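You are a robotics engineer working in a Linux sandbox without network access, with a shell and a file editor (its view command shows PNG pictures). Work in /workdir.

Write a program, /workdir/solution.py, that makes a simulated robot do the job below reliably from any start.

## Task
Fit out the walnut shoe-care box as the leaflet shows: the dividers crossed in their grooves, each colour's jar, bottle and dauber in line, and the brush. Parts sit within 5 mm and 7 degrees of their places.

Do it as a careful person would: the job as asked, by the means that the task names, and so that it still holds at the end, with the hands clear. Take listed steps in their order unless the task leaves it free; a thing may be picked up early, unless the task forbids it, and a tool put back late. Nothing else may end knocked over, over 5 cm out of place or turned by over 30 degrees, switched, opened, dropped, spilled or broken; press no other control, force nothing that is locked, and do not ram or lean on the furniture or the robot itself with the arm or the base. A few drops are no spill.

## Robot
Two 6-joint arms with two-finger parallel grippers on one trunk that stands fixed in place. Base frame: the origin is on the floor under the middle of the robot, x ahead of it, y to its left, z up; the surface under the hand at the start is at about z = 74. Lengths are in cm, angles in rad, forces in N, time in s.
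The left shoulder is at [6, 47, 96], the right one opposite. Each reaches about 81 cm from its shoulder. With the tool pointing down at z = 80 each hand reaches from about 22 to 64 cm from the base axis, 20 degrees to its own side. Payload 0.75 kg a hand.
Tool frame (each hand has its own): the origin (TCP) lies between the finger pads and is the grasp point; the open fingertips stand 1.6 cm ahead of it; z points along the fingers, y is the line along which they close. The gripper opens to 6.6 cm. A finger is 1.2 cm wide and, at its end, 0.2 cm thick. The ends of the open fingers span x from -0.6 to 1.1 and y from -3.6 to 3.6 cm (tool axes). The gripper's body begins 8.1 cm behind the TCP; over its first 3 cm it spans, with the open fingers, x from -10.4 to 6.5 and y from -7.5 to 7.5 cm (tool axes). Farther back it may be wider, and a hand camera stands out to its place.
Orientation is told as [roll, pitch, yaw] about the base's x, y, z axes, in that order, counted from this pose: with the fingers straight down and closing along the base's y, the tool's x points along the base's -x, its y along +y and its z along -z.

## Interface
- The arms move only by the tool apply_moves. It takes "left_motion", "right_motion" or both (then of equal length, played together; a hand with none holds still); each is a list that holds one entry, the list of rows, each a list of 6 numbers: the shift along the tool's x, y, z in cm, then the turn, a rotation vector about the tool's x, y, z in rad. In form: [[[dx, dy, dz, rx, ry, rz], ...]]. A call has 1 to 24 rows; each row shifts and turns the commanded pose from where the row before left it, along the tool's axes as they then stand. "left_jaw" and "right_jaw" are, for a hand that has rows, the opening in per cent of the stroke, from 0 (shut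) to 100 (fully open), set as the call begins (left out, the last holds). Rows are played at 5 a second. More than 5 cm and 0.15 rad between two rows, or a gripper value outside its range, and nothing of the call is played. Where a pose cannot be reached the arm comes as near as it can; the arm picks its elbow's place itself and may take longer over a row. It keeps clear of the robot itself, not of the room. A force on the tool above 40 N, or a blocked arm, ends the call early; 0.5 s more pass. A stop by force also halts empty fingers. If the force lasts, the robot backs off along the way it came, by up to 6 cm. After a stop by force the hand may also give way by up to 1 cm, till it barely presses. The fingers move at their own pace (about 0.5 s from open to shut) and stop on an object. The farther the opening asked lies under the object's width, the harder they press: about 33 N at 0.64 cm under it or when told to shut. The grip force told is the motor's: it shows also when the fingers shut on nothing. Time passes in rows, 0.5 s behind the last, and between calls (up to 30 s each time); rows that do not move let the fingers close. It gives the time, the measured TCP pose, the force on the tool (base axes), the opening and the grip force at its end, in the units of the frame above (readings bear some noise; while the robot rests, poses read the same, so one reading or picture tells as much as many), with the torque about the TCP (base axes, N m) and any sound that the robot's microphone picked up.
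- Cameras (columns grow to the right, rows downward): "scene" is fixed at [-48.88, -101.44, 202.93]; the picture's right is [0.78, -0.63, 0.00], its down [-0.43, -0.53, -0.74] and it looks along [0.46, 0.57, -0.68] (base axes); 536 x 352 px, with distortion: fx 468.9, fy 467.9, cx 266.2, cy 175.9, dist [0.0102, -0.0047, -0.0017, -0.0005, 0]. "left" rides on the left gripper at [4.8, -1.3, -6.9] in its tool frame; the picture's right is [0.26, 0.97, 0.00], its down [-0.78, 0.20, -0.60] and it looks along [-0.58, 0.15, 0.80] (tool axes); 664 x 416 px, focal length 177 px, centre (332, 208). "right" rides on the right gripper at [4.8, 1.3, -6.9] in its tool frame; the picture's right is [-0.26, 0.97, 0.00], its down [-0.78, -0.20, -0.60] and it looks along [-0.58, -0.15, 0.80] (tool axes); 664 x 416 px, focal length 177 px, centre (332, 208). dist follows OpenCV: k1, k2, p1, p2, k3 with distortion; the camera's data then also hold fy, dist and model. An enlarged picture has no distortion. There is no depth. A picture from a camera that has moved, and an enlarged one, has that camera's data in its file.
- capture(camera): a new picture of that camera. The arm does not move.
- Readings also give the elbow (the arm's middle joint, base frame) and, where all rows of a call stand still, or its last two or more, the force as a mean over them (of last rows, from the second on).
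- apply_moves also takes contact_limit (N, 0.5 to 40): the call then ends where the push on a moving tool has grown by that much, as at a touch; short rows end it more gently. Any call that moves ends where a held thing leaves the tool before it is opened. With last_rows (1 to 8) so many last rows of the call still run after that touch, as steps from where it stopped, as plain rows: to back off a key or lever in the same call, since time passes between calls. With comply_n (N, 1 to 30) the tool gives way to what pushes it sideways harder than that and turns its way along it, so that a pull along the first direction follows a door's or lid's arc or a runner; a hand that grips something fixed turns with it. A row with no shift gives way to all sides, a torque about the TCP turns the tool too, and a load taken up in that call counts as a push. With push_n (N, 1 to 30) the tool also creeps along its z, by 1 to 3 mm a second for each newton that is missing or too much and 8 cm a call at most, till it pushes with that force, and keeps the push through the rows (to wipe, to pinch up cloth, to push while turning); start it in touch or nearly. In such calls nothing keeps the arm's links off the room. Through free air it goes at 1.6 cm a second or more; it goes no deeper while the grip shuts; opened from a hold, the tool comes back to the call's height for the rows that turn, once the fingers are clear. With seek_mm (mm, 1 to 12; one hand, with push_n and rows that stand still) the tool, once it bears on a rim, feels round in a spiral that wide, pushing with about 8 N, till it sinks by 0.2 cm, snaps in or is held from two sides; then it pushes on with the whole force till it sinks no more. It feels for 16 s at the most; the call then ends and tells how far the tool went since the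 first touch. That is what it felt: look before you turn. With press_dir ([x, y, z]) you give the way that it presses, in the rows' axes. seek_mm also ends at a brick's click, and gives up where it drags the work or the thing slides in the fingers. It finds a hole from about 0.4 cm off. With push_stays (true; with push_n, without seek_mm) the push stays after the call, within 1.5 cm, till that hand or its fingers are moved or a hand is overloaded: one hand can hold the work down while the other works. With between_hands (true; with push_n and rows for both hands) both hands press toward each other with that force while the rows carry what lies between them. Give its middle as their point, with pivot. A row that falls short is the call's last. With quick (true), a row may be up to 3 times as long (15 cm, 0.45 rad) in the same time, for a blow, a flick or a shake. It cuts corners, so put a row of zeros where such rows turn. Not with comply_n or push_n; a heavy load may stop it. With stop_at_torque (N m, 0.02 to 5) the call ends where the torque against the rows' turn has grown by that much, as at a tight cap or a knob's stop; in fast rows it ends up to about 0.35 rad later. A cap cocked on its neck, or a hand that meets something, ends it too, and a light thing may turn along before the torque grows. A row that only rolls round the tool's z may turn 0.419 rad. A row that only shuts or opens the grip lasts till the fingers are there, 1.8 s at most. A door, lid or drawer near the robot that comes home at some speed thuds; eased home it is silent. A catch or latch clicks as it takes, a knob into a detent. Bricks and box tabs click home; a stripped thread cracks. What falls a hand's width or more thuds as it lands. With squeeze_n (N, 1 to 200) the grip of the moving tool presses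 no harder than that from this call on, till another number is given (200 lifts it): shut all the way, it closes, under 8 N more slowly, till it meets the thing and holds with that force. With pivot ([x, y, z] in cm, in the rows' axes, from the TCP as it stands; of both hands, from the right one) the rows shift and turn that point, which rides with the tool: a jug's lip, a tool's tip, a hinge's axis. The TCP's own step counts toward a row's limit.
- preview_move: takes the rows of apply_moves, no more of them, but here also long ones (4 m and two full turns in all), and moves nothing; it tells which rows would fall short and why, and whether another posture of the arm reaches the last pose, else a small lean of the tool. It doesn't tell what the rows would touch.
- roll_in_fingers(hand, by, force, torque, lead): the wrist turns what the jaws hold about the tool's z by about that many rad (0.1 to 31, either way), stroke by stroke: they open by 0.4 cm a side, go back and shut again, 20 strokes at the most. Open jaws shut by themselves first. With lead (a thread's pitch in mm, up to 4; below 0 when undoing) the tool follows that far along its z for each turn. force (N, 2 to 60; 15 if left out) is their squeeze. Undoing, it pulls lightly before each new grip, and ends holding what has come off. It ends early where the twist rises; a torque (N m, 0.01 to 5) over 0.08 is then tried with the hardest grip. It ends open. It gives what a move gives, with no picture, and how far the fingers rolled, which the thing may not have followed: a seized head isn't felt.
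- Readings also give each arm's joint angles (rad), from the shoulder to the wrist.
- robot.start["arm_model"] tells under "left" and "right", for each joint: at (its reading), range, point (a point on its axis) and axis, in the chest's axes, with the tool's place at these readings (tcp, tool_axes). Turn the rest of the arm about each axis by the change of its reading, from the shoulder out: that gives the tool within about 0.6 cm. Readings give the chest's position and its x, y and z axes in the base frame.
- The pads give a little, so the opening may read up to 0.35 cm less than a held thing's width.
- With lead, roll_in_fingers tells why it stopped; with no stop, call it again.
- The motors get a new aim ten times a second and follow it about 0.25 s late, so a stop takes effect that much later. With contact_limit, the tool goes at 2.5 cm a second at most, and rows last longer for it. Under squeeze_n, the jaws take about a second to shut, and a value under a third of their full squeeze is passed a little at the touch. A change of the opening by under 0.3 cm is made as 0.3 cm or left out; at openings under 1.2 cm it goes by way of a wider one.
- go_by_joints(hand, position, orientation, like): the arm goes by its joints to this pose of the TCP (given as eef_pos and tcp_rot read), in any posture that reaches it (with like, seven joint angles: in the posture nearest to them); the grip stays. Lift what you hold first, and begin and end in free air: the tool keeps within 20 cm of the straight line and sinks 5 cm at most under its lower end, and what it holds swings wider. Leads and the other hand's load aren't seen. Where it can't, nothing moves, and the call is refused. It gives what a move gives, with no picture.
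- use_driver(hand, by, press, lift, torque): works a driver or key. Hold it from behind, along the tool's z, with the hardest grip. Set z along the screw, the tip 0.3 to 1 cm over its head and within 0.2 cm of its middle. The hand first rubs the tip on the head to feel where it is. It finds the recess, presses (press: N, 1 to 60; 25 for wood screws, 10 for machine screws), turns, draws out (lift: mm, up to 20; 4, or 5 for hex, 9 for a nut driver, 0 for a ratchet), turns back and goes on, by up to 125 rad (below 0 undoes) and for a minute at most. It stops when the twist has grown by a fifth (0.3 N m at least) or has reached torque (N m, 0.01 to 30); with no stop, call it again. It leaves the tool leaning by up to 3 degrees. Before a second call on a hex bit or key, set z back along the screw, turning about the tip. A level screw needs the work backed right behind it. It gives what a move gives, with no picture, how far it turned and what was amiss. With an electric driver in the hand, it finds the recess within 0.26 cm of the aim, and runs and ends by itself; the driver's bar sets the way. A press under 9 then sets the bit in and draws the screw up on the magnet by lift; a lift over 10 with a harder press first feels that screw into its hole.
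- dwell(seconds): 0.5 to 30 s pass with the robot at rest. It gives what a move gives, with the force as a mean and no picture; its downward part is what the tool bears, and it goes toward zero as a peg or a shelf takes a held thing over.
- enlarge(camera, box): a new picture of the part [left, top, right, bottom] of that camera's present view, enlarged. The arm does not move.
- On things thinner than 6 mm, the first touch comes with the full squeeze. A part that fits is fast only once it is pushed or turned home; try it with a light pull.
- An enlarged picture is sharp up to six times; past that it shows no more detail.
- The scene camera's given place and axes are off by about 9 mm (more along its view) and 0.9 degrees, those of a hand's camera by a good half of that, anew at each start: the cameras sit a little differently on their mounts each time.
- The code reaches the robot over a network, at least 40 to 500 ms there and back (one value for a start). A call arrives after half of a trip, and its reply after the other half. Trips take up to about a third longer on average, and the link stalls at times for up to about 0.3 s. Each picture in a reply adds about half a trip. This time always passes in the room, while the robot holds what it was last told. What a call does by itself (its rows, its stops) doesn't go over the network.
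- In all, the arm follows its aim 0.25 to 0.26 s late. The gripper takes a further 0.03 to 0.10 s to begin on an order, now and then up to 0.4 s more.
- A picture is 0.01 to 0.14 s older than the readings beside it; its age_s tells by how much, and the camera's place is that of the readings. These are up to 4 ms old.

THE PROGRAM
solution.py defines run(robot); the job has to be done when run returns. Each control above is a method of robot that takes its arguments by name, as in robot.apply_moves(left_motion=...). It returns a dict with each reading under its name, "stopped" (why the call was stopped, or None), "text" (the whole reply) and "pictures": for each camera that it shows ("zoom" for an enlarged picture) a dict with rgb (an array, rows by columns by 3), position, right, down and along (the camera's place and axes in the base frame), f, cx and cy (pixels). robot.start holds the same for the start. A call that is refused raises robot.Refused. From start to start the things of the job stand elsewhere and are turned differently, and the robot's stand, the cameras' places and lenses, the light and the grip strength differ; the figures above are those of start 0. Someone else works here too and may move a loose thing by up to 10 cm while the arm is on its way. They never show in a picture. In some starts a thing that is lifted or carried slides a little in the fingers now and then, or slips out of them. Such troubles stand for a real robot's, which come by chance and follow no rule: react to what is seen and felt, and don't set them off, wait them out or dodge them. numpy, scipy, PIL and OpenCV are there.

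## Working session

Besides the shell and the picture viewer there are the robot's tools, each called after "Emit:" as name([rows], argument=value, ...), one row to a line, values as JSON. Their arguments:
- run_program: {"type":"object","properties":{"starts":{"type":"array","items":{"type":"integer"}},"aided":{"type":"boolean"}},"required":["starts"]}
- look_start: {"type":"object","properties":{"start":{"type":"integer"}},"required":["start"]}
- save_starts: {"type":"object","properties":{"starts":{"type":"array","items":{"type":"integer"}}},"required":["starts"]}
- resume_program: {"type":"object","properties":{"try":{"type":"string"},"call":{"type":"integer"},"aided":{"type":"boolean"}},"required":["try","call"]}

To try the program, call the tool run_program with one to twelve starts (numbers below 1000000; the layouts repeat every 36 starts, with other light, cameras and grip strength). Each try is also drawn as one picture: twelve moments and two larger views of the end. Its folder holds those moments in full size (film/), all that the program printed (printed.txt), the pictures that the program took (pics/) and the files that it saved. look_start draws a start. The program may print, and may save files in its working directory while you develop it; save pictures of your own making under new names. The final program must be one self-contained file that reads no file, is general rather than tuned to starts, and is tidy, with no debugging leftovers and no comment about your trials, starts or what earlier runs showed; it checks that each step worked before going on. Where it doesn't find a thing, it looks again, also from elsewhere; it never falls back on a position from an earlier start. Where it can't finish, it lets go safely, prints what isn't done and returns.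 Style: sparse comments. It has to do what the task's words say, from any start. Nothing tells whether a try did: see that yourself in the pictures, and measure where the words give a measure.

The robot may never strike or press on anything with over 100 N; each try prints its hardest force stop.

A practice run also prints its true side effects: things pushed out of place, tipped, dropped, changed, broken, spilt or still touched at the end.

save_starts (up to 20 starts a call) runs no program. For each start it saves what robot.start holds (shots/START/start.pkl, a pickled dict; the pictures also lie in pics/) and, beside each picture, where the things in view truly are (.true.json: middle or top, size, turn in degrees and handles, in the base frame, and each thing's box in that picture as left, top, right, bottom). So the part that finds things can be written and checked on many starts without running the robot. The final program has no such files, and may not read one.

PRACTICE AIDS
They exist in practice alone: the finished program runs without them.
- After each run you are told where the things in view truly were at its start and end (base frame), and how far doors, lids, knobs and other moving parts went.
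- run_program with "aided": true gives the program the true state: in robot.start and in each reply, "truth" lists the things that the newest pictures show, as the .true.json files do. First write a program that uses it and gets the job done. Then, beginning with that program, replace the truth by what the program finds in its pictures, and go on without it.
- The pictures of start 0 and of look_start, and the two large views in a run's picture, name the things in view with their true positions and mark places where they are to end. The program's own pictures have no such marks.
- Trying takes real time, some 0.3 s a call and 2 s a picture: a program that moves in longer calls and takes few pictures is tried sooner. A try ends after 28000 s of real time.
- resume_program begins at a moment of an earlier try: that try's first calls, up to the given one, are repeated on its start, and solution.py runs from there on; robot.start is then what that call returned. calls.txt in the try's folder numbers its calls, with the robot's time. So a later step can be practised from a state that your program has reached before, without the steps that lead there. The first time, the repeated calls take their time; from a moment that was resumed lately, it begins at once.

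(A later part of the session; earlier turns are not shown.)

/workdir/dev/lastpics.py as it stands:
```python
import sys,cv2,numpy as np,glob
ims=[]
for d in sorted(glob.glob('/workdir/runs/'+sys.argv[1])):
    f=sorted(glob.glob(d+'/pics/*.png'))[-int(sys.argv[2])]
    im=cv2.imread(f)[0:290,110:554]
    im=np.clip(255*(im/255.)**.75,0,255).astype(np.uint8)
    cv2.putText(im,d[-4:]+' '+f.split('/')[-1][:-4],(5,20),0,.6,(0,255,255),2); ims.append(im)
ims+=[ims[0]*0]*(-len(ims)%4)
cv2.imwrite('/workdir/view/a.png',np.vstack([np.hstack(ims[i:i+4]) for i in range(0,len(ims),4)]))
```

View /workdir/view/b.png

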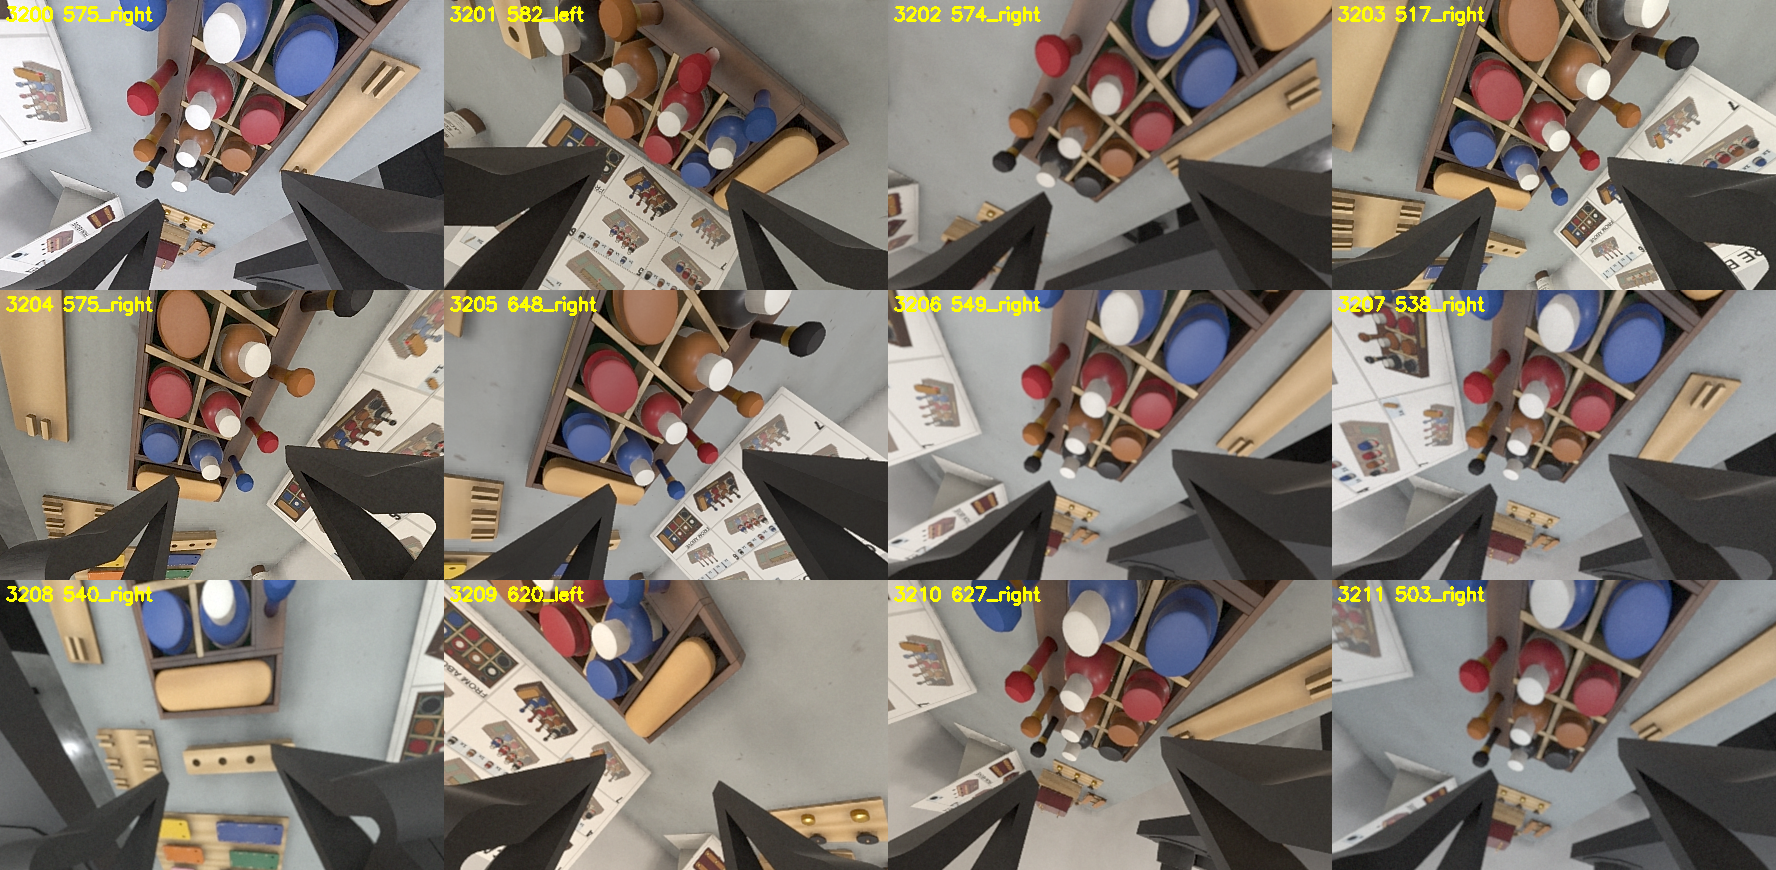

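View /workdir/view/a.png

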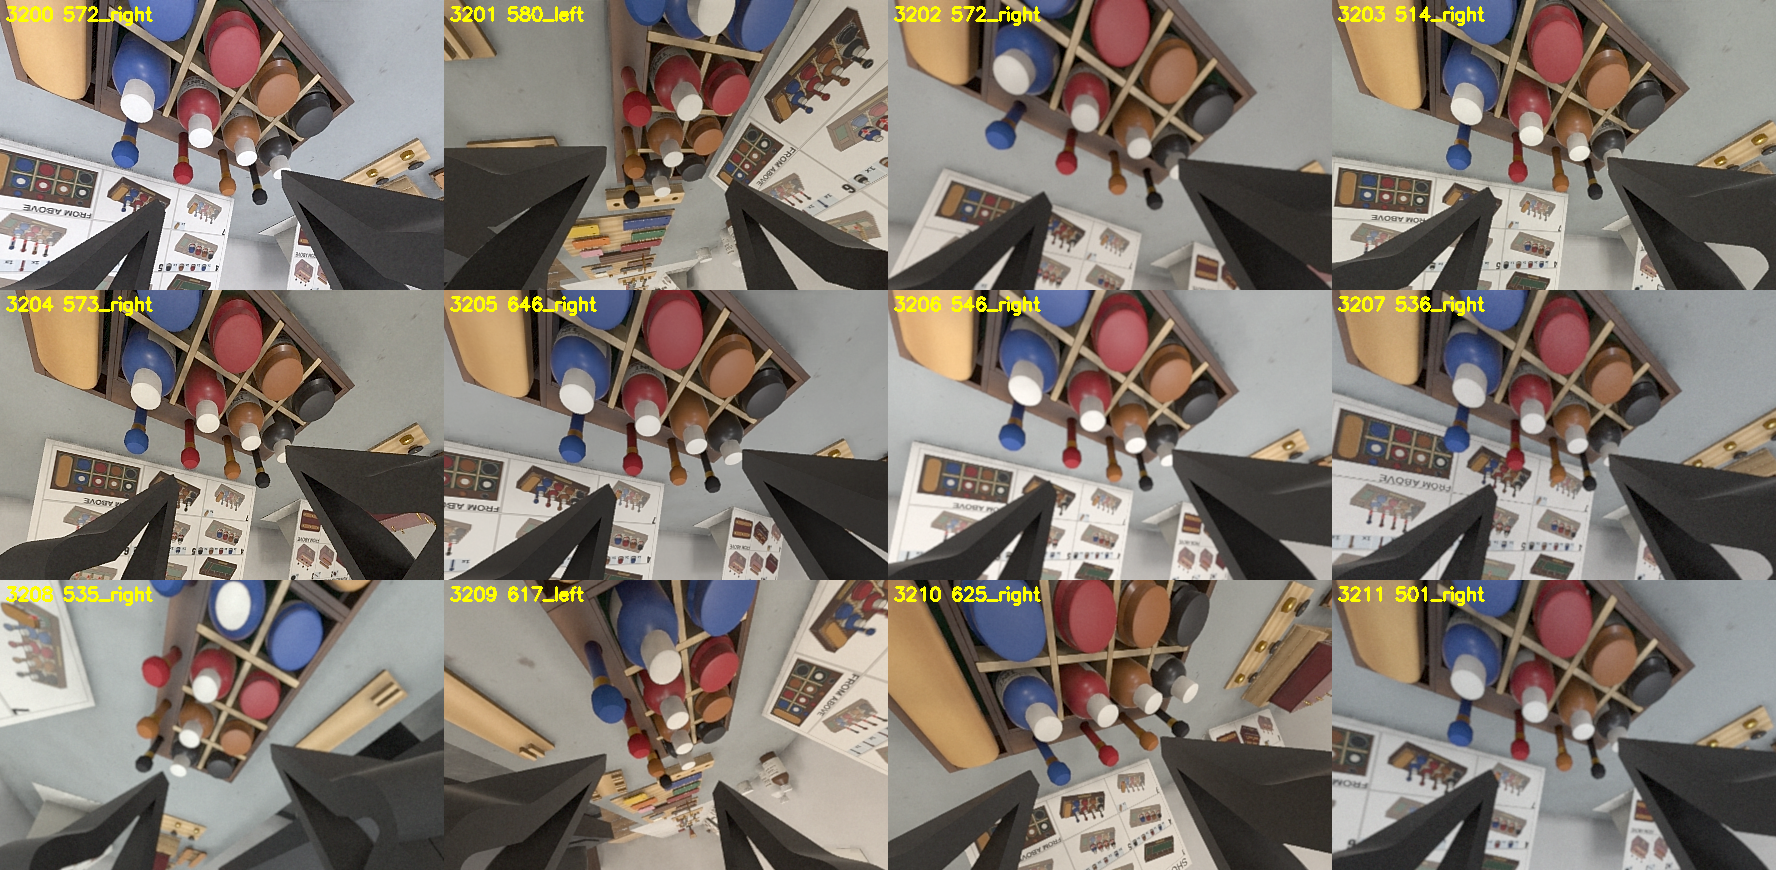

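Emit:
run_program(starts=[3212,3213,3214,3215,3216,3217,3218,3219,3220,3221,3222,3223])

```text
start 3212: the program ran to its end; ended at 1177 s after 545 calls; force stops 0; side effects: none; picture: runs/060_start3212/film.png
truly, at the start (base frame, cm): walnut shoe-care box middle [48.4, 1.7, 76.2], turned -109.0 degrees; long divider middle [30.1, -2.1, 76.5], turned -73.0 degrees; short divider middle [32.9, -19.2, 76.5], turned 3.0 degrees; short divider middle [33.1, -23.4, 76.5], turned 3.0 degrees; short divider middle [33.3, -27.6, 76.5], turned 3.0 degrees; black polish jar middle [45.5, 26.1, 76.6], turned 83.0 degrees; black tint bottle middle [37.6, 32.4, 78.2], turned 92.0 degrees; black dauber middle [58.3, -26.5, 79.8], turned -80.0 degrees; brown polish jar middle [25.2, 18.3, 76.6], turned -113.0 degrees; brown tint bottle middle [67.9, 29.0, 78.2], turned -145.0 degrees; brown dauber middle [50.0, -28.0, 79.8], turned -80.0 degrees; red polish jar middle [56.9, 23.1, 76.6], turned -7.0 degrees; red tint bottle middle [37.7, 24.5, 78.2], turned -75.0 degrees; red dauber middle [45.8, -28.7, 79.8], turned -80.0 degrees; blue polish jar middle [26.2, 38.8, 76.6], turned 63.0 degrees; blue tint bottle middle [46.1, 35.5, 78.2], turned -168.0 degrees
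truly, at the end (base frame, cm): walnut shoe-care box middle [48.2, 1.7, 76.2], turned -109.0 degrees; long divider middle [48.0, 4.7, 76.7], turned -109.0 degrees; short divider middle [46.2, -0.8, 76.7], turned 161.0 degrees; short divider middle [49.9, 10.2, 76.7], turned 161.0 degrees; short divider middle [48.0, 4.7, 76.7], turned 162.0 degrees; black polish jar middle [47.9, 13.9, 77.6], turned 64.0 degrees; black tint bottle middle [53.6, 12.0, 79.2], turned 29.0 degrees; black dauber middle [57.7, 10.7, 80.2], turned -8.0 degrees; brown polish jar middle [46.4, 8.1, 77.6], turned -163.0 degrees; brown tint bottle middle [51.8, 6.5, 79.2], turned -148.0 degrees; brown dauber middle [55.9, 5.1, 80.2], turned 21.0 degrees; red polish jar middle [44.4, 2.8, 77.6], turned -26.0 degrees; red tint bottle middle [50.0, 1.0, 79.2], turned -139.0 degrees; red dauber middle [53.9, -0.4, 80.2], turned -174.0 degrees; blue polish jar middle [42.7, -2.9, 77.6], turned -106.0 degrees; blue tint bottle middle [48.1, -4.7, 79.2], turned 53.0 degrees
The box is fitted out.

start 3213: the program ran to its end; ended at 1305 s after 576 calls; force stops 0; side effects: none; picture: runs/060_start3213/film.png
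truly, at the start (base frame, cm): walnut shoe-care box middle [40.5, -13.6, 76.2], turned -90.0 degrees; long divider middle [27.3, -15.9, 76.5], turned -88.0 degrees; short divider middle [31.2, -33.6, 76.5], turned -2.0 degrees; short divider middle [31.1, -37.8, 76.5], turned -2.0 degrees; short divider middle [31.0, -42.0, 76.5], turned -2.0 degrees; black polish jar middle [51.5, 11.8, 76.6], turned -26.0 degrees; black tint bottle middle [30.9, 9.4, 78.2], turned -177.0 degrees; black dauber middle [53.2, -40.8, 79.8], turned -86.0 degrees; brown polish jar middle [43.9, 8.9, 76.6], turned 167.0 degrees; brown tint bottle middle [55.2, 4.4, 78.2], turned 80.0 degrees; brown dauber middle [44.9, -41.4, 79.8], turned -86.0 degrees; red polish jar middle [62.5, 20.5, 76.6], turned -49.0 degrees; red tint bottle middle [25.1, 20.9, 78.2], turned 14.0 degrees; red dauber middle [40.7, -41.7, 79.8], turned -86.0 degrees; blue polish jar middle [55.0, -3.9, 76.6], turned -162.0 degrees; blue tint bottle middle [39.4, 17.7, 78.2], turned 36.0 degrees
truly, at the end (base frame, cm): walnut shoe-care box middle [40.5, -13.6, 76.2], turned -90.0 degrees; long divider middle [39.4, -10.8, 76.7], turned -90.0 degrees; short divider middle [39.4, -16.6, 76.7], turned 0.0 degrees; short divider middle [39.5, -10.8, 76.7], turned 1.0 degrees; short divider middle [39.4, -5.1, 76.7], turned 0.0 degrees; black polish jar middle [36.6, -2.2, 77.6], turned -40.0 degrees; black tint bottle middle [42.3, -2.1, 79.2], turned 154.0 degrees; black dauber middle [46.8, -2.2, 80.2], turned -40.0 degrees; brown polish jar middle [36.6, -8.2, 77.6], turned -163.0 degrees; brown tint bottle middle [42.4, -8.1, 79.2], turned 80.0 degrees; brown dauber middle [46.6, -7.9, 80.2], turned -55.0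 degrees; red polish jar middle [36.7, -14.0, 77.6], turned -122.0 degrees; red tint bottle middle [42.5, -13.9, 79.2], turned 135.0 degrees; red dauber middle [46.7, -13.7, 80.2], turned -55.0 degrees; blue polish jar middle [36.5, -19.4, 77.6], turned -87.0 degrees; blue tint bottle middle [42.4, -19.5, 79.2], turned -114.0 degrees
Recovering: the red dauber isn't where it was.
Recovering: the red dauber isn't where it was.
The box is fitted out.

start 3214: the program ran to its end; ended at 1313 s after 565 calls; force stops 0; side effects: none; picture: runs/060_start3214/film.png
truly, at the start (base frame, cm): walnut shoe-care box middle [52.7, -11.5, 76.2], turned -90.0 degrees; long divider middle [39.1, -15.8, 76.5], turned -82.0 degrees; short divider middle [39.2, -33.8, 76.5], turned 16.0 degrees; short divider middle [40.4, -37.9, 76.5], turned 16.0 degrees; short divider middle [41.6, -41.9, 76.5], turned 16.0 degrees; black polish jar middle [66.1, -20.2, 76.6], turned 80.0 degrees; black tint bottle middle [44.9, 14.5, 78.2], turned -58.0 degrees; black dauber middle [65.8, -44.2, 79.8], turned -90.0 degrees; brown polish jar middle [36.6, 9.8, 76.6], turned 14.0 degrees; brown tint bottle middle [64.8, 2.0, 78.2], turned 97.0 degrees; brown dauber middle [57.4, -44.3, 79.8], turned -90.0 degrees; red polish jar middle [67.4, -12.4, 76.6], turned -92.0 degrees; red tint bottle middle [37.8, 27.4, 78.2], turned 169.0 degrees; red dauber middle [53.2, -44.3, 79.8], turned -90.0 degrees; blue polish jar middle [71.3, 20.4, 76.6], turned -64.0 degrees; blue tint bottle middle [53.2, 13.6, 78.2], turned 41.0 degrees
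truly, at the end (base frame, cm): walnut shoe-care box middle [52.6, -11.6, 76.2], turned -90.0 degrees; long divider middle [51.6, -8.8, 76.7], turned -91.0 degrees; short divider middle [51.5, -14.6, 76.7], turned -1.0 degrees; short divider middle [51.6, -3.0, 76.7], turned 180.0 degrees; short divider middle [51.5, -8.8, 76.7], turned 0.0 degrees; black polish jar middle [48.8, 0.0, 77.6], turned 124.0 degrees; black tint bottle middle [54.5, -0.1, 79.2], turned 32.0 degrees; black dauber middle [59.0, -0.1, 80.2], turned -137.0 degrees; brown polish jar middle [48.6, -5.7, 77.6], turned 14.0 degrees; brown tint bottle middle [54.8, -6.2, 79.2], turned 112.0 degrees; brown dauber middle [58.9, -5.9, 80.2], turned 39.0 degrees; red polish jar middle [48.6, -11.6, 77.6], turned -2.0 degrees; red tint bottle middle [54.4, -11.7, 79.2], turned 128.0 degrees; red dauber middle [58.9, -11.8, 80.2], turned -105.0 degrees; blue polish jar middle [48.7, -17.3, 77.6], turned 161.0 degrees; blue tint bottle middle [54.3, -17.4, 79.2], turned 53.0 degrees
Recovering: stopped in row 5 (left hand): the held thing left the tool.
Recovering: the red bottle isn't where it was.
The box is fitted out.

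start 3215: the program ran to its end; ended at 1311 s after 635 calls; force stops 0; side effects: none; picture: runs/060_start3215/film.png
truly, at the start (base frame, cm): walnut shoe-care box middle [47.1, 5.4, 76.2], turned -92.0 degrees; long divider middle [31.2, 3.3, 76.5], turned -98.0 degrees; short divider middle [35.6, -16.8, 76.5], turned 2.0 degrees; short divider middle [35.7, -21.0, 76.5], turned 2.0 degrees; short divider middle [35.8, -25.2, 76.5], turned 2.0 degrees; black polish jar middle [59.4, 32.0, 76.6], turned -62.0 degrees; black tint bottle middle [35.1, 35.9, 78.2], turned 72.0 degrees; black dauber middle [59.6, -23.4, 79.8], turned -94.0 degrees; brown polish jar middle [32.5, 47.0, 76.6], turned -132.0 degrees; brown tint bottle middle [59.7, 42.6, 78.2], turned 159.0 degrees; brown dauber middle [51.2, -22.8, 79.8], turned -94.0 degrees; red polish jar middle [62.6, 1.1, 76.6], turned -69.0 degrees; red tint bottle middle [31.5, 27.0, 78.2], turned -136.0 degrees; red dauber middle [47.0, -22.5, 79.8], turned -94.0 degrees; blue polish jar middle [49.9, 27.8, 76.6], turned -75.0 degrees; blue tint bottle middle [48.4, 38.2, 78.2], turned 134.0 degrees
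truly, at the end (base frame, cm): walnut shoe-care box middle [47.0, 5.3, 76.2], turned -92.0 degrees; long divider middle [46.1, 8.1, 76.7], turned -92.0 degrees; short divider middle [45.8, 2.3, 76.7], turned 178.0 degrees; short divider middle [46.1, 8.1, 76.7], turned 178.0 degrees; short divider middle [46.2, 13.9, 76.7], turned 178.0 degrees; black polish jar middle [43.6, 16.8, 77.6], turned -79.0 degrees; black tint bottle middle [49.2, 16.7, 79.2], turned 54.0 degrees; black dauber middle [53.6, 16.4, 80.2], turned 8.0 degrees; brown polish jar middle [43.4, 11.1, 77.6], turned -153.0 degrees; brown tint bottle middle [49.3, 10.8, 79.2], turned 111.0 degrees; brown dauber middle [53.4, 10.8, 80.2], turned -52.0 degrees; red polish jar middle [43.2, 5.2, 77.6], turned 4.0 degrees; red tint bottle middle [48.9, 5.1, 79.2], turned 147.0 degrees; red dauber middle [53.2, 5.0, 80.2], turned -169.0 degrees; blue polish jar middle [43.1, -0.8, 77.6], turned -138.0 degrees; blue tint bottle middle [48.9, -0.8, 79.2], turned 41.0 degrees
Recovering: stopped in row 7 (left hand): the held thing left the tool.
Recovering: the brown dauber doesn't go down.
Recovering: the red dauber isn't where it was.
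The box is fitted out.

start 3216: the program ran to its end; ended at 935 s after 494 calls; force stops 0; side effects: none; picture: runs/060_start3216/film.png
truly, at the start (base frame, cm): walnut shoe-care box middle [42.9, -3.7, 76.2], turned -86.0 degrees; long divider middle [27.1, -4.4, 76.5], turned -105.0 degrees; short divider middle [35.8, -26.6, 76.5], turned -35.0 degrees; short divider middle [33.4, -30.0, 76.5], turned -35.0 degrees; short divider middle [30.9, -33.5, 76.5], turned -35.0 degrees; black polish jar middle [44.0, 22.6, 76.6], turned -99.0 degrees; black tint bottle middle [34.0, 29.9, 78.2], turned 93.0 degrees; black dauber middle [59.0, -31.4, 79.8], turned -81.0 degrees; brown polish jar middle [26.1, 13.6, 76.6], turned 104.0 degrees; brown tint bottle middle [58.9, 30.1, 78.2], turned 69.0 degrees; brown dauber middle [50.7, -32.7, 79.8], turned -81.0 degrees; red polish jar middle [57.6, 11.8, 76.6], turned 143.0 degrees; red tint bottle middle [25.7, 29.0, 78.2], turned -122.0 degrees; red dauber middle [46.5, -33.4, 79.8], turned -81.0 degrees; blue polish jar middle [33.8, 19.4, 76.6], turned -76.0 degrees; blue tint bottle middle [51.3, 25.7, 78.2], turned -78.0 degrees
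truly, at the end (base frame, cm): walnut shoe-care box middle [42.9, -3.7, 76.2], turned -86.0 degrees; long divider middle [41.6, -1.0, 76.7], turned -86.0 degrees; short divider middle [42.0, -6.8, 76.7], turned 4.0 degrees; short divider middle [41.6, -1.0, 76.7], turned 4.0 degrees; short divider middle [41.2, 4.8, 76.7], turned 4.0 degrees; black polish jar middle [38.4, 7.3, 77.6], turned -124.0 degrees; black tint bottle middle [43.8, 7.8, 79.2], turned 127.0 degrees; black dauber middle [48.4, 8.1, 80.2], turned -107.0 degrees; brown polish jar middle [38.4, 1.7, 77.6], turned 63.0 degrees; brown tint bottle middle [44.6, 2.0, 79.2], turned 28.0 degrees; brown dauber middle [48.7, 2.3, 80.2], turned 43.0 degrees; red polish jar middle [39.0, -4.2, 77.6], turned 117.0 degrees; red tint bottle middle [44.8, -3.8, 79.2], turned -28.0 degrees; red dauber middle [49.2, -3.4, 80.2], turned 0.0 degrees; blue polish jar middle [39.5, -9.9, 77.6], turned 49.0 degrees; blue tint bottle middle [45.3, -9.6, 79.2], turned -13.0 degrees
The box is fitted out.

start 3217: the program ran to its end; ended at 1266 s after 608 calls; force stops 0; side effects: none; picture: runs/060_start3217/film.png
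truly, at the start (base frame, cm): walnut shoe-care box middle [46.2, 9.8, 76.2], turned -91.0 degrees; long divider middle [31.0, 10.3, 76.5], turned -86.0 degrees; short divider middle [36.8, -16.6, 76.5], turned -10.0 degrees; short divider middle [36.1, -20.7, 76.5], turned -10.0 degrees; short divider middle [35.3, -24.9, 76.5], turned -10.0 degrees; black polish jar middle [64.8, 17.7, 76.6], turned -153.0 degrees; black tint bottle middle [40.9, 39.5, 78.2], turned 76.0 degrees; black dauber middle [59.2, -25.1, 79.8], turned -94.0 degrees; brown polish jar middle [30.5, 27.6, 76.6], turned -85.0 degrees; brown tint bottle middle [61.5, 47.1, 78.2], turned 114.0 degrees; brown dauber middle [50.8, -24.4, 79.8], turned -94.0 degrees; red polish jar middle [61.7, 9.6, 76.6], turned -57.0 degrees; red tint bottle middle [30.8, 35.5, 78.2], turned 53.0 degrees; red dauber middle [46.6, -24.1, 79.8], turned -94.0 degrees; blue polish jar middle [63.6, 25.5, 76.6], turned 66.0 degrees; blue tint bottle middle [49.5, 33.5, 78.2], turned -115.0 degrees
truly, at the end (base frame, cm): walnut shoe-care box middle [46.3, 9.8, 76.2], turned -91.0 degrees; long divider middle [45.2, 12.6, 76.7], turned -91.0 degrees; short divider middle [45.2, 12.6, 76.7], turned 179.0 degrees; short divider middle [45.3, 18.4, 76.7], turned 179.0 degrees; short divider middle [45.1, 6.8, 76.7], turned 179.0 degrees; black polish jar middle [42.7, 21.4, 77.6], turned -77.0 degrees; black tint bottle middle [48.3, 21.3, 79.2], turned 60.0 degrees; black dauber middle [52.7, 21.1, 80.2], turned -80.0 degrees; brown polish jar middle [42.5, 15.4, 77.6], turned -86.0 degrees; brown tint bottle middle [48.3, 15.4, 79.2], turned 86.0 degrees; brown dauber middle [52.7, 15.3, 80.2], turned -5.0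 degrees; red polish jar middle [42.4, 9.8, 77.6], turned -13.0 degrees; red tint bottle middle [48.2, 9.6, 79.2], turned -23.0 degrees; red dauber middle [52.5, 9.6, 80.2], turned 41.0 degrees; blue polish jar middle [42.2, 4.1, 77.6], turned 35.0 degrees; blue tint bottle middle [48.1, 3.7, 79.2], turned -175.0 degrees
Recovering: the brown bottle isn't where it was.
The box is fitted out.

start 3218: the program ran to its end; ended at 1013 s after 480 calls; force stops 0; side effects: none; picture: runs/060_start3218/film.png
truly, at the start (base frame, cm): walnut shoe-care box middle [42.2, -8.4, 76.2], turned 91.0 degrees; long divider middle [28.7, -5.6, 76.5], turned -88.0 degrees; short divider middle [28.6, -29.7, 76.5], turned 5.0 degrees; short divider middle [29.0, -33.9, 76.5], turned 5.0 degrees; short divider middle [29.3, -38.1, 76.5], turned 5.0 degrees; black polish jar middle [47.3, 11.7, 76.6], turned -103.0 degrees; black tint bottle middle [45.8, 20.2, 78.2], turned -97.0 degrees; black dauber middle [59.5, -40.1, 79.8], turned -98.0 degrees; brown polish jar middle [27.0, 10.8, 76.6], turned -174.0 degrees; brown tint bottle middle [53.4, 20.5, 78.2], turned -31.0 degrees; brown dauber middle [51.2, -39.0, 79.8], turned -98.0 degrees; red polish jar middle [56.1, -17.5, 76.6], turned 23.0 degrees; red tint bottle middle [27.0, 22.7, 78.2], turned 155.0 degrees; red dauber middle [47.0, -38.4, 79.8], turned -98.0 degrees; blue polish jar middle [34.9, 15.1, 76.6], turned -52.0 degrees; blue tint bottle middle [54.7, 5.1, 78.2], turned 70.0 degrees
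truly, at the end (base frame, cm): walnut shoe-care box middle [42.2, -8.4, 76.2], turned 91.0 degrees; long divider middle [43.3, -11.1, 76.7], turned -89.0 degrees; short divider middle [43.5, -16.9, 76.7], turned 1.0 degrees; short divider middle [43.3, -11.1, 76.7], turned 1.0 degrees; short divider middle [43.2, -5.3, 76.7], turned -179.0 degrees; black polish jar middle [46.4, -19.6, 77.6], turned 138.0 degrees; black tint bottle middle [40.8, -20.1, 79.2], turned 143.0 degrees; black dauber middle [36.3, -20.0, 80.2], turned -67.0 degrees; brown polish jar middle [46.5, -13.8, 77.6], turned 157.0 degrees; brown tint bottle middle [40.5, -14.0, 79.2], turned 15.0 degrees; brown dauber middle [36.1, -14.2, 80.2], turned -52.0 degrees; red polish jar middle [46.2, -8.0, 77.6], turned 54.0 degrees; red tint bottle middle [40.5, -8.5, 79.2], turned 21.0 degrees; red dauber middle [36.0, -8.3, 80.2], turned -67.0 degrees; blue polish jar middle [46.1, -2.5, 77.6], turned 9.0 degrees; blue tint bottle middle [40.4, -2.7, 79.2], turned 41.0 degrees
Recovering: the brush can't be put down as it is held.
The box is fitted out.

start 3219: the program ran to its end; ended at 1236 s after 616 calls; force stops 0; side effects: none; picture: runs/060_start3219/film.png
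truly, at the start (base frame, cm): walnut shoe-care box middle [53.9, 7.0, 76.2], turned -89.0 degrees; long divider middle [37.4, 9.1, 76.5], turned -70.0 degrees; short divider middle [39.3, -12.8, 76.5], turned -6.0 degrees; short divider middle [38.9, -17.0, 76.5], turned -6.0 degrees; short divider middle [38.4, -21.2, 76.5], turned -6.0 degrees; black polish jar middle [55.3, 38.2, 76.6], turned 174.0 degrees; black tint bottle middle [69.9, 13.9, 78.2], turned -153.0 degrees; black dauber middle [69.3, -23.6, 79.8], turned -85.0 degrees; brown polish jar middle [46.8, 37.4, 76.6], turned -24.0 degrees; brown tint bottle middle [37.8, 46.6, 78.2], turned -4.0 degrees; brown dauber middle [61.0, -24.4, 79.8], turned -85.0 degrees; red polish jar middle [72.9, 39.4, 76.6], turned -104.0 degrees; red tint bottle middle [34.5, 35.1, 78.2], turned 119.0 degrees; red dauber middle [56.8, -24.8, 79.8], turned -85.0 degrees; blue polish jar middle [45.1, 27.9, 76.6], turned 74.0 degrees; blue tint bottle middle [63.6, 29.0, 78.2], turned 147.0 degrees
truly, at the end (base frame, cm): walnut shoe-care box middle [53.9, 7.1, 76.2], turned -89.0 degrees; long divider middle [52.8, 9.8, 76.7], turned -89.0 degrees; short divider middle [52.7, 9.9, 76.7], turned -179.0 degrees; short divider middle [52.7, 15.6, 76.7], turned -180.0 degrees; short divider middle [52.9, 4.1, 76.7], turned -179.0 degrees; black polish jar middle [49.9, 18.4, 77.6], turned 159.0 degrees; black tint bottle middle [55.6, 18.5, 79.2], turned -93.0 degrees; black dauber middle [60.0, 18.7, 80.2], turned 23.0 degrees; brown polish jar middle [49.8, 12.9, 77.6], turned -54.0 degrees; brown tint bottle middle [55.9, 12.8, 79.2], turned 42.0 degrees; brown dauber middle [60.1, 12.9, 80.2], turned -114.0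 degrees; red polish jar middle [50.2, 6.7, 77.6], turned -149.0 degrees; red tint bottle middle [55.9, 6.7, 79.2], turned -166.0 degrees; red dauber middle [60.2, 7.1, 80.2], turned 20.0 degrees; blue polish jar middle [50.1, 1.2, 77.6], turned 0.0 degrees; blue tint bottle middle [55.9, 1.2, 79.2], turned 88.0 degrees
The box is fitted out.

start 3220: the program ran to its end; ended at 990 s after 546 calls; force stops 0; side effects: none; picture: runs/060_start3220/film.png
truly, at the start (base frame, cm): walnut shoe-care box middle [51.7, -3.1, 76.2], turned -90.0 degrees; long divider middle [36.2, -6.4, 76.5], turned -88.0 degrees; short divider middle [34.9, -25.1, 76.5], turned 3.0 degrees; short divider middle [35.1, -29.3, 76.5], turned 3.0 degrees; short divider middle [35.3, -33.5, 76.5], turned 3.0 degrees; black polish jar middle [65.4, 32.5, 76.6], turned -130.0 degrees; black tint bottle middle [48.3, 25.4, 78.2], turned -53.0 degrees; black dauber middle [58.0, -31.8, 79.8], turned -75.0 degrees; brown polish jar middle [30.2, 17.3, 76.6], turned -69.0 degrees; brown tint bottle middle [58.1, 26.3, 78.2], turned 92.0 degrees; brown dauber middle [49.9, -34.0, 79.8], turned -75.0 degrees; red polish jar middle [59.5, 18.2, 76.6], turned 140.0 degrees; red tint bottle middle [37.6, 13.5, 78.2], turned -169.0 degrees; red dauber middle [45.8, -35.2, 79.8], turned -75.0 degrees; blue polish jar middle [45.1, 17.1, 76.6], turned 78.0 degrees; blue tint bottle middle [31.7, 28.6, 78.2], turned 118.0 degrees
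truly, at the end (base frame, cm): walnut shoe-care box middle [51.7, -3.2, 76.2], turned -90.0 degrees; long divider middle [50.5, -0.5, 76.7], turned -90.0 degrees; short divider middle [50.5, -6.2, 76.7], turned -179.0 degrees; short divider middle [50.5, -0.5, 76.7], turned -179.0 degrees; short divider middle [50.5, 5.3, 76.7], turned -179.0 degrees; black polish jar middle [47.6, 8.1, 77.6], turned -161.0 degrees; black tint bottle middle [53.5, 8.4, 79.2], turned -98.0 degrees; black dauber middle [57.8, 8.3, 80.2], turned 16.0 degrees; brown polish jar middle [47.8, 2.2, 77.6], turned -128.0 degrees; brown tint bottle middle [53.4, 2.3, 79.2], turned 48.0 degrees; brown dauber middle [57.9, 2.5, 80.2], turned 31.0 degrees; red polish jar middle [47.8, -3.5, 77.6], turned 76.0 degrees; red tint bottle middle [53.4, -3.3, 79.2], turned 162.0 degrees; red dauber middle [57.9, -3.2, 80.2], turned 58.0 degrees; blue polish jar middle [47.8, -9.2, 77.6], turned -12.0 degrees; blue tint bottle middle [53.6, -9.3, 79.2], turned -33.0 degrees
Recovering: stopped in row 7 (left hand): the held thing left the tool.
The box is fitted out.

start 3221: the program ran to its end; ended at 1009 s after 542 calls; force stops 0; side effects: none; picture: runs/060_start3221/film.png
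truly, at the start (base frame, cm): walnut shoe-care box middle [47.4, -7.4, 76.2], turned -90.0 degrees; long divider middle [32.6, -5.7, 76.5], turned -75.0 degrees; short divider middle [35.3, -27.2, 76.5], turned -3.0 degrees; short divider middle [35.1, -31.4, 76.5], turned -3.0 degrees; short divider middle [34.8, -35.6, 76.5], turned -3.0 degrees; black polish jar middle [57.5, 12.9, 76.6], turned -166.0 degrees; black tint bottle middle [42.0, 24.7, 78.2], turned -26.0 degrees; black dauber middle [67.2, -37.9, 79.8], turned -90.0 degrees; brown polish jar middle [30.4, 28.7, 76.6], turned 65.0 degrees; brown tint bottle middle [62.8, 23.1, 78.2], turned -129.0 degrees; brown dauber middle [58.8, -37.9, 79.8], turned -90.0 degrees; red polish jar middle [61.8, -4.1, 76.6], turned -145.0 degrees; red tint bottle middle [27.2, 11.4, 78.2], turned -2.0 degrees; red dauber middle [54.6, -37.9, 79.8], turned -90.0 degrees; blue polish jar middle [40.9, 13.9, 76.6], turned 50.0 degrees; blue tint bottle middle [49.8, 21.8, 78.2], turned 142.0 degrees
truly, at the end (base frame, cm): walnut shoe-care box middle [47.4, -7.4, 76.2], turned -90.0 degrees; long divider middle [46.3, -4.7, 76.7], turned -90.0 degrees; short divider middle [46.3, -10.4, 76.7], turned 0.0 degrees; short divider middle [46.3, -4.7, 76.7], turned 0.0 degrees; short divider middle [46.3, 1.1, 76.7], turned -180.0 degrees; black polish jar middle [43.6, 3.8, 77.6], turned -166.0 degrees; black tint bottle middle [49.2, 4.1, 79.2], turned -86.0 degrees; black dauber middle [53.5, 4.0, 80.2], turned -73.0 degrees; brown polish jar middle [43.4, -1.7, 77.6], turned -40.0 degrees; brown tint bottle middle [49.3, -2.0, 79.2], turned -174.0 degrees; brown dauber middle [53.5, -1.9, 80.2], turned -135.0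 degrees; red polish jar middle [43.7, -7.5, 77.6], turned -71.0 degrees; red tint bottle middle [49.4, -7.3, 79.2], turned -18.0 degrees; red dauber middle [53.6, -7.5, 80.2], turned -90.0 degrees; blue polish jar middle [43.5, -13.4, 77.6], turned 124.0 degrees; blue tint bottle middle [49.2, -13.5, 79.2], turned 22.0 degrees
The box is fitted out.

start 3222: the program ran to its end; ended at 1015 s after 504 calls; force stops 0; side effects: none; picture: runs/060_start3222/film.png
truly, at the start (base frame, cm): walnut shoe-care box middle [49.0, -5.0, 76.2], turned -90.0 degrees; long divider middle [35.4, 0.1, 76.5], turned -97.0 degrees; short divider middle [32.9, -27.0, 76.5], turned 24.0 degrees; short divider middle [34.6, -30.8, 76.5], turned 24.0 degrees; short divider middle [36.2, -34.7, 76.5], turned 24.0 degrees; black polish jar middle [33.7, 18.3, 76.6], turned -35.0 degrees; black tint bottle middle [64.2, 33.3, 78.2], turned 79.0 degrees; black dauber middle [67.6, -34.0, 79.8], turned -82.0 degrees; brown polish jar middle [46.3, 30.6, 76.6], turned 20.0 degrees; brown tint bottle middle [57.2, 29.7, 78.2], turned -77.0 degrees; brown dauber middle [59.3, -35.2, 79.8], turned -82.0 degrees; red polish jar middle [52.6, 16.6, 76.6], turned -150.0 degrees; red tint bottle middle [36.5, 27.4, 78.2], turned 143.0 degrees; red dauber middle [55.1, -35.8, 79.8], turned -82.0 degrees; blue polish jar middle [74.8, 23.6, 76.6], turned -109.0 degrees; blue tint bottle middle [65.5, -2.1, 78.2], turned 10.0 degrees
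truly, at the end (base frame, cm): walnut shoe-care box middle [48.9, -5.0, 76.2], turned -90.0 degrees; long divider middle [47.8, -2.2, 76.7], turned -90.0 degrees; short divider middle [47.8, -8.0, 76.7], turned 0.0 degrees; short divider middle [47.9, -2.2, 76.7], turned -180.0 degrees; short divider middle [47.8, 3.6, 76.7], turned -180.0 degrees; black polish jar middle [45.0, 6.5, 77.6], turned -4.0 degrees; black tint bottle middle [51.0, 6.5, 79.2], turned 50.0 degrees; black dauber middle [55.1, 6.5, 80.2], turned 9.0 degrees; brown polish jar middle [45.0, 0.7, 77.6], turned 50.0 degrees; brown tint bottle middle [50.9, 0.6, 79.2], turned -77.0 degrees; brown dauber middle [55.1, 0.7, 80.2], turned -83.0 degrees; red polish jar middle [45.0, -5.1, 77.6], turned -120.0 degrees; red tint bottle middle [50.7, -5.1, 79.2], turned -97.0 degrees; red dauber middle [55.1, -5.0, 80.2], turned -97.0 degrees; blue polish jar middle [45.1, -11.1, 77.6], turned -138.0 degrees; blue tint bottle middle [51.1, -10.7, 79.2], turned 69.0 degrees
Recovering: the black dauber can't be put down as it is held.
The box is fitted out.

start 3223: the program ran to its end; ended at 1078 s after 565 calls; force stops 0; side effects: none; picture: runs/060_start3223/film.png
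truly, at the start (base frame, cm): walnut shoe-care box middle [48.5, 4.7, 76.2], turned -90.0 degrees; long divider middle [31.6, 4.6, 76.5], turned -98.0 degrees; short divider middle [35.1, -14.7, 76.5], turned 5.0 degrees; short divider middle [35.5, -18.9, 76.5], turned 5.0 degrees; short divider middle [35.9, -23.1, 76.5], turned 5.0 degrees; black polish jar middle [51.8, 29.4, 76.6], turned -114.0 degrees; black tint bottle middle [60.6, 26.8, 78.2], turned 64.0 degrees; black dauber middle [58.4, -23.1, 79.8], turned -90.0 degrees; brown polish jar middle [29.0, 28.9, 76.6], turned 44.0 degrees; brown tint bottle middle [40.3, 37.4, 78.2], turned -107.0 degrees; brown dauber middle [50.0, -23.1, 79.8], turned -90.0 degrees; red polish jar middle [61.9, 46.1, 76.6], turned 116.0 degrees; red tint bottle middle [69.7, 36.7, 78.2], turned 111.0 degrees; red dauber middle [45.8, -23.1, 79.8], turned -90.0 degrees; blue polish jar middle [37.7, 28.2, 76.6], turned -45.0 degrees; blue tint bottle middle [60.9, 4.6, 78.2], turned -128.0 degrees
truly, at the end (base frame, cm): walnut shoe-care box middle [48.5, 4.6, 76.2], turned -90.0 degrees; long divider middle [47.4, 7.4, 76.7], turned -90.0 degrees; short divider middle [47.4, 1.6, 76.7], turned -180.0 degrees; short divider middle [47.3, 7.4, 76.7], turned -180.0 degrees; short divider middle [47.3, 13.2, 76.7], turned -180.0 degrees; black polish jar middle [44.5, 16.0, 77.6], turned -128.0 degrees; black tint bottle middle [50.4, 16.2, 79.2], turned 49.0 degrees; black dauber middle [54.7, 16.1, 80.2], turned -58.0 degrees; brown polish jar middle [44.6, 10.2, 77.6], turned 30.0 degrees; brown tint bottle middle [50.3, 10.2, 79.2], turned -166.0 degrees; brown dauber middle [54.6, 10.4, 80.2], turned -148.0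 degrees; red polish jar middle [44.7, 4.2, 77.6], turned 72.0 degrees; red tint bottle middle [50.4, 4.6, 79.2], turned 74.0 degrees; red dauber middle [54.8, 4.6, 80.2], turned -165.0 degrees; blue polish jar middle [44.7, -1.5, 77.6], turned -161.0 degrees; blue tint bottle middle [50.3, -1.4, 79.2], turned -156.0 degrees
Recovering: stopped in row 6 (left hand): the held thing left the tool.
Recovering: stopped in row 7 (left hand): the held thing left the tool.
The box is fitted out.
```

```bash
cd /workdir && python3 dev/endcheck.py <<'E'
3212|48.2 1.7 -109|48.0 4.7 76.7 -109|46.2 -0.8 76.7 161 49.9 10.2 76.7 161 48.0 4.7 76.7 162|47.9 13.9 77.6 53.6 12.0 79.2 57.7 10.7 80.2|46.4 8.1 77.6 51.8 6.5 79.2 55.9 5.1 80.2|44.4 2.8 77.6 50.0 1.0 79.2 53.9 -0.4 80.2|42.7 -2.9 77.6 48.1 -4.7 79.2
3213|40.5 -13.6 -90|39.4 -10.8 76.7 -90|39.4 -16.6 76.7 0 39.5 -10.8 76.7 1 39.4 -5.1 76.7 0|36.6 -2.2 77.6 42.3 -2.1 79.2 46.8 -2.2 80.2|36.6 -8.2 77.6 42.4 -8.1 79.2 46.6 -7.9 80.2|36.7 -14.0 77.6 42.5 -13.9 79.2 46.7 -13.7 80.2|36.5 -19.4 77.6 42.4 -19.5 79.2
3214|52.6 -11.6 -90|51.6 -8.8 76.7 -91|51.5 -14.6 76.7 -1 51.6 -3.0 76.7 180 51.5 -8.8 76.7 0|48.8 0.0 77.6 54.5 -0.1 79.2 59.0 -0.1 80.2|48.6 -5.7 77.6 54.8 -6.2 79.2 58.9 -5.9 80.2|48.6 -11.6 77.6 54.4 -11.7 79.2 58.9 -11.8 80.2|48.7 -17.3 77.6 54.3 -17.4 79.2
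3215|47.0 5.3 -92|46.1 8.1 76.7 -92|45.8 2.3 76.7 178 46.1 8.1 76.7 178 46.2 13.9 76.7 178|43.6 16.8 77.6 49.2 16.7 79.2 53.6 16.4 80.2|43.4 11.1 77.6 49.3 10.8 79.2 53.4 10.8 80.2|43.2 5.2 77.6 48.9 5.1 79.2 53.2 5.0 80.2|43.1 -0.8 77.6 48.9 -0.8 79.2
3216|42.9 -3.7 -86|41.6 -1.0 76.7 -86|42.0 -6.8 76.7 4 41.6 -1.0 76.7 4 41.2 4.8 76.7 4|38.4 7.3 77.6 43.8 7.8 79.2 48.4 8.1 80.2|38.4 1.7 77.6 44.6 2.0 79.2 48.7 2.3 80.2|39.0 -4.2 77.6 44.8 -3.8 79.2 49.2 -3.4 80.2|39.5 -9.9 77.6 45.3 -9.6 79.2
3217|46.3 9.8 -91|45.2 12.6 76.7 -91|45.2 12.6 76.7 179 45.3 18.4 76.7 179 45.1 6.8 76.7 179|42.7 21.4 77.6 48.3 21.3 79.2 52.7 21.1 80.2|42.5 15.4 77.6 48.3 15.4 79.2 52.7 15.3 80.2|42.4 9.8 77.6 48.2 9.6 79.2 52.5 9.6 80.2|42.2 4.1 77.6 48.1 3.7 79.2
3218|42.2 -8.4 91|43.3 -11.1 76.7 -89|43.5 -16.9 76.7 1 43.3 -11.1 76.7 1 43.2 -5.3 76.7 -179|46.4 -19.6 77.6 40.8 -20.1 79.2 36.3 -20.0 80.2|46.5 -13.8 77.6 40.5 -14.0 79.2 36.1 -14.2 80.2|46.2 -8.0 77.6 40.5 -8.5 79.2 36.0 -8.3 80.2|46.1 -2.5 77.6 40.4 -2.7 79.2
3219|53.9 7.1 -89|52.8 9.8 76.7 -89|52.7 9.9 76.7 -179 52.7 15.6 76.7 -180 52.9 4.1 76.7 -179|49.9 18.4 77.6 55.6 18.5 79.2 60.0 18.7 80.2|49.8 12.9 77.6 55.9 12.8 79.2 60.1 12.9 80.2|50.2 6.7 77.6 55.9 6.7 79.2 60.2 7.1 80.2|50.1 1.2 77.6 55.9 1.2 79.2
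3220|51.7 -3.2 -90|50.5 -0.5 76.7 -90|50.5 -6.2 76.7 -179 50.5 -0.5 76.7 -179 50.5 5.3 76.7 -179|47.6 8.1 77.6 53.5 8.4 79.2 57.8 8.3 80.2|47.8 2.2 77.6 53.4 2.3 79.2 57.9 2.5 80.2|47.8 -3.5 77.6 53.4 -3.3 79.2 57.9 -3.2 80.2|47.8 -9.2 77.6 53.6 -9.3 79.2
3221|47.4 -7.4 -90|46.3 -4.7 76.7 -90|46.3 -10.4 76.7 0 46.3 -4.7 76.7 0 46.3 1.1 76.7 -180|43.6 3.8 77.6 49.2 4.1 79.2 53.5 4.0 80.2|43.4 -1.7 77.6 49.3 -2.0 79.2 53.5 -1.9 80.2|43.7 -7.5 77.6 49.4 -7.3 79.2 53.6 -7.5 80.2|43.5 -13.4 77.6 49.2 -13.5 79.2
3222|48.9 -5.0 -90|47.8 -2.2 76.7 -90|47.8 -8.0 76.7 0 47.9 -2.2 76.7 -180 47.8 3.6 76.7 -180|45.0 6.5 77.6 51.0 6.5 79.2 55.1 6.5 80.2|45.0 0.7 77.6 50.9 0.6 79.2 55.1 0.7 80.2|45.0 -5.1 77.6 50.7 -5.1 79.2 55.1 -5.0 80.2|45.1 -11.1 77.6 51.1 -10.7 79.2
3223|48.5 4.6 -90|47.4 7.4 76.7 -90|47.4 1.6 76.7 -180 47.3 7.4 76.7 -180 47.3 13.2 76.7 -180|44.5 16.0 77.6 50.4 16.2 79.2 54.7 16.1 80.2|44.6 10.2 77.6 50.3 10.2 79.2 54.6 10.4 80.2|44.7 4.2 77.6 50.4 4.6 79.2 54.8 4.6 80.2|44.7 -1.5 77.6 50.3 -1.4 79.2
E
python3 dev/lastpics.py '060_*' 1; cp view/a.png view/b.png; python3 dev/lastpics.py '060_*' 2
```

```text
3212 True True [(0.26, 'black jar'), (0.29, 'brown jar'), (0.36, 'blue jar')] divider turn 1.0
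3213 True True [(0.25, 'red bottle'), (0.27, 'brown jar'), (0.32, 'red jar')] divider turn 1.0
3214 True True [(0.25, 'brown jar'), (0.27, 'blue jar'), (0.47, 'brown bottle')] divider turn 1.0
3215 True True [(0.32, 'brown bottle'), (0.32, 'blue bottle'), (0.43, 'blue jar')] divider turn 0.0
3216 True True [(0.21, 'blue bottle'), (0.3, 'brown bottle'), (0.33, 'black jar')] divider turn 0.0
3217 True True [(0.16, 'brown jar'), (0.19, 'blue jar'), (0.22, 'black jar')] divider turn 0.0
3218 True True [(0.24, 'red bottle'), (0.27, 'brown jar'), (0.3, 'black bottle')] divider turn 0.0
3219 True True [(0.3, 'brown bottle'), (0.34, 'red bottle'), (0.35, 'red jar')] divider turn 1.0
3220 True True [(0.19, 'red jar'), (0.19, 'black jar'), (0.27, 'brown jar')] divider turn 1.0
3221 True True [(0.31, 'red jar'), (0.32, 'red bottle'), (0.32, 'black jar')] divider turn 0.0
3222 True True [(0.25, 'blue jar'), (0.3, 'black bottle'), (0.47, 'blue bottle')] divider turn 0.0
3223 True True [(0.18, 'brown dauber'), (0.25, 'blue jar'), (0.32, 'red jar')] divider turn 0.0
```

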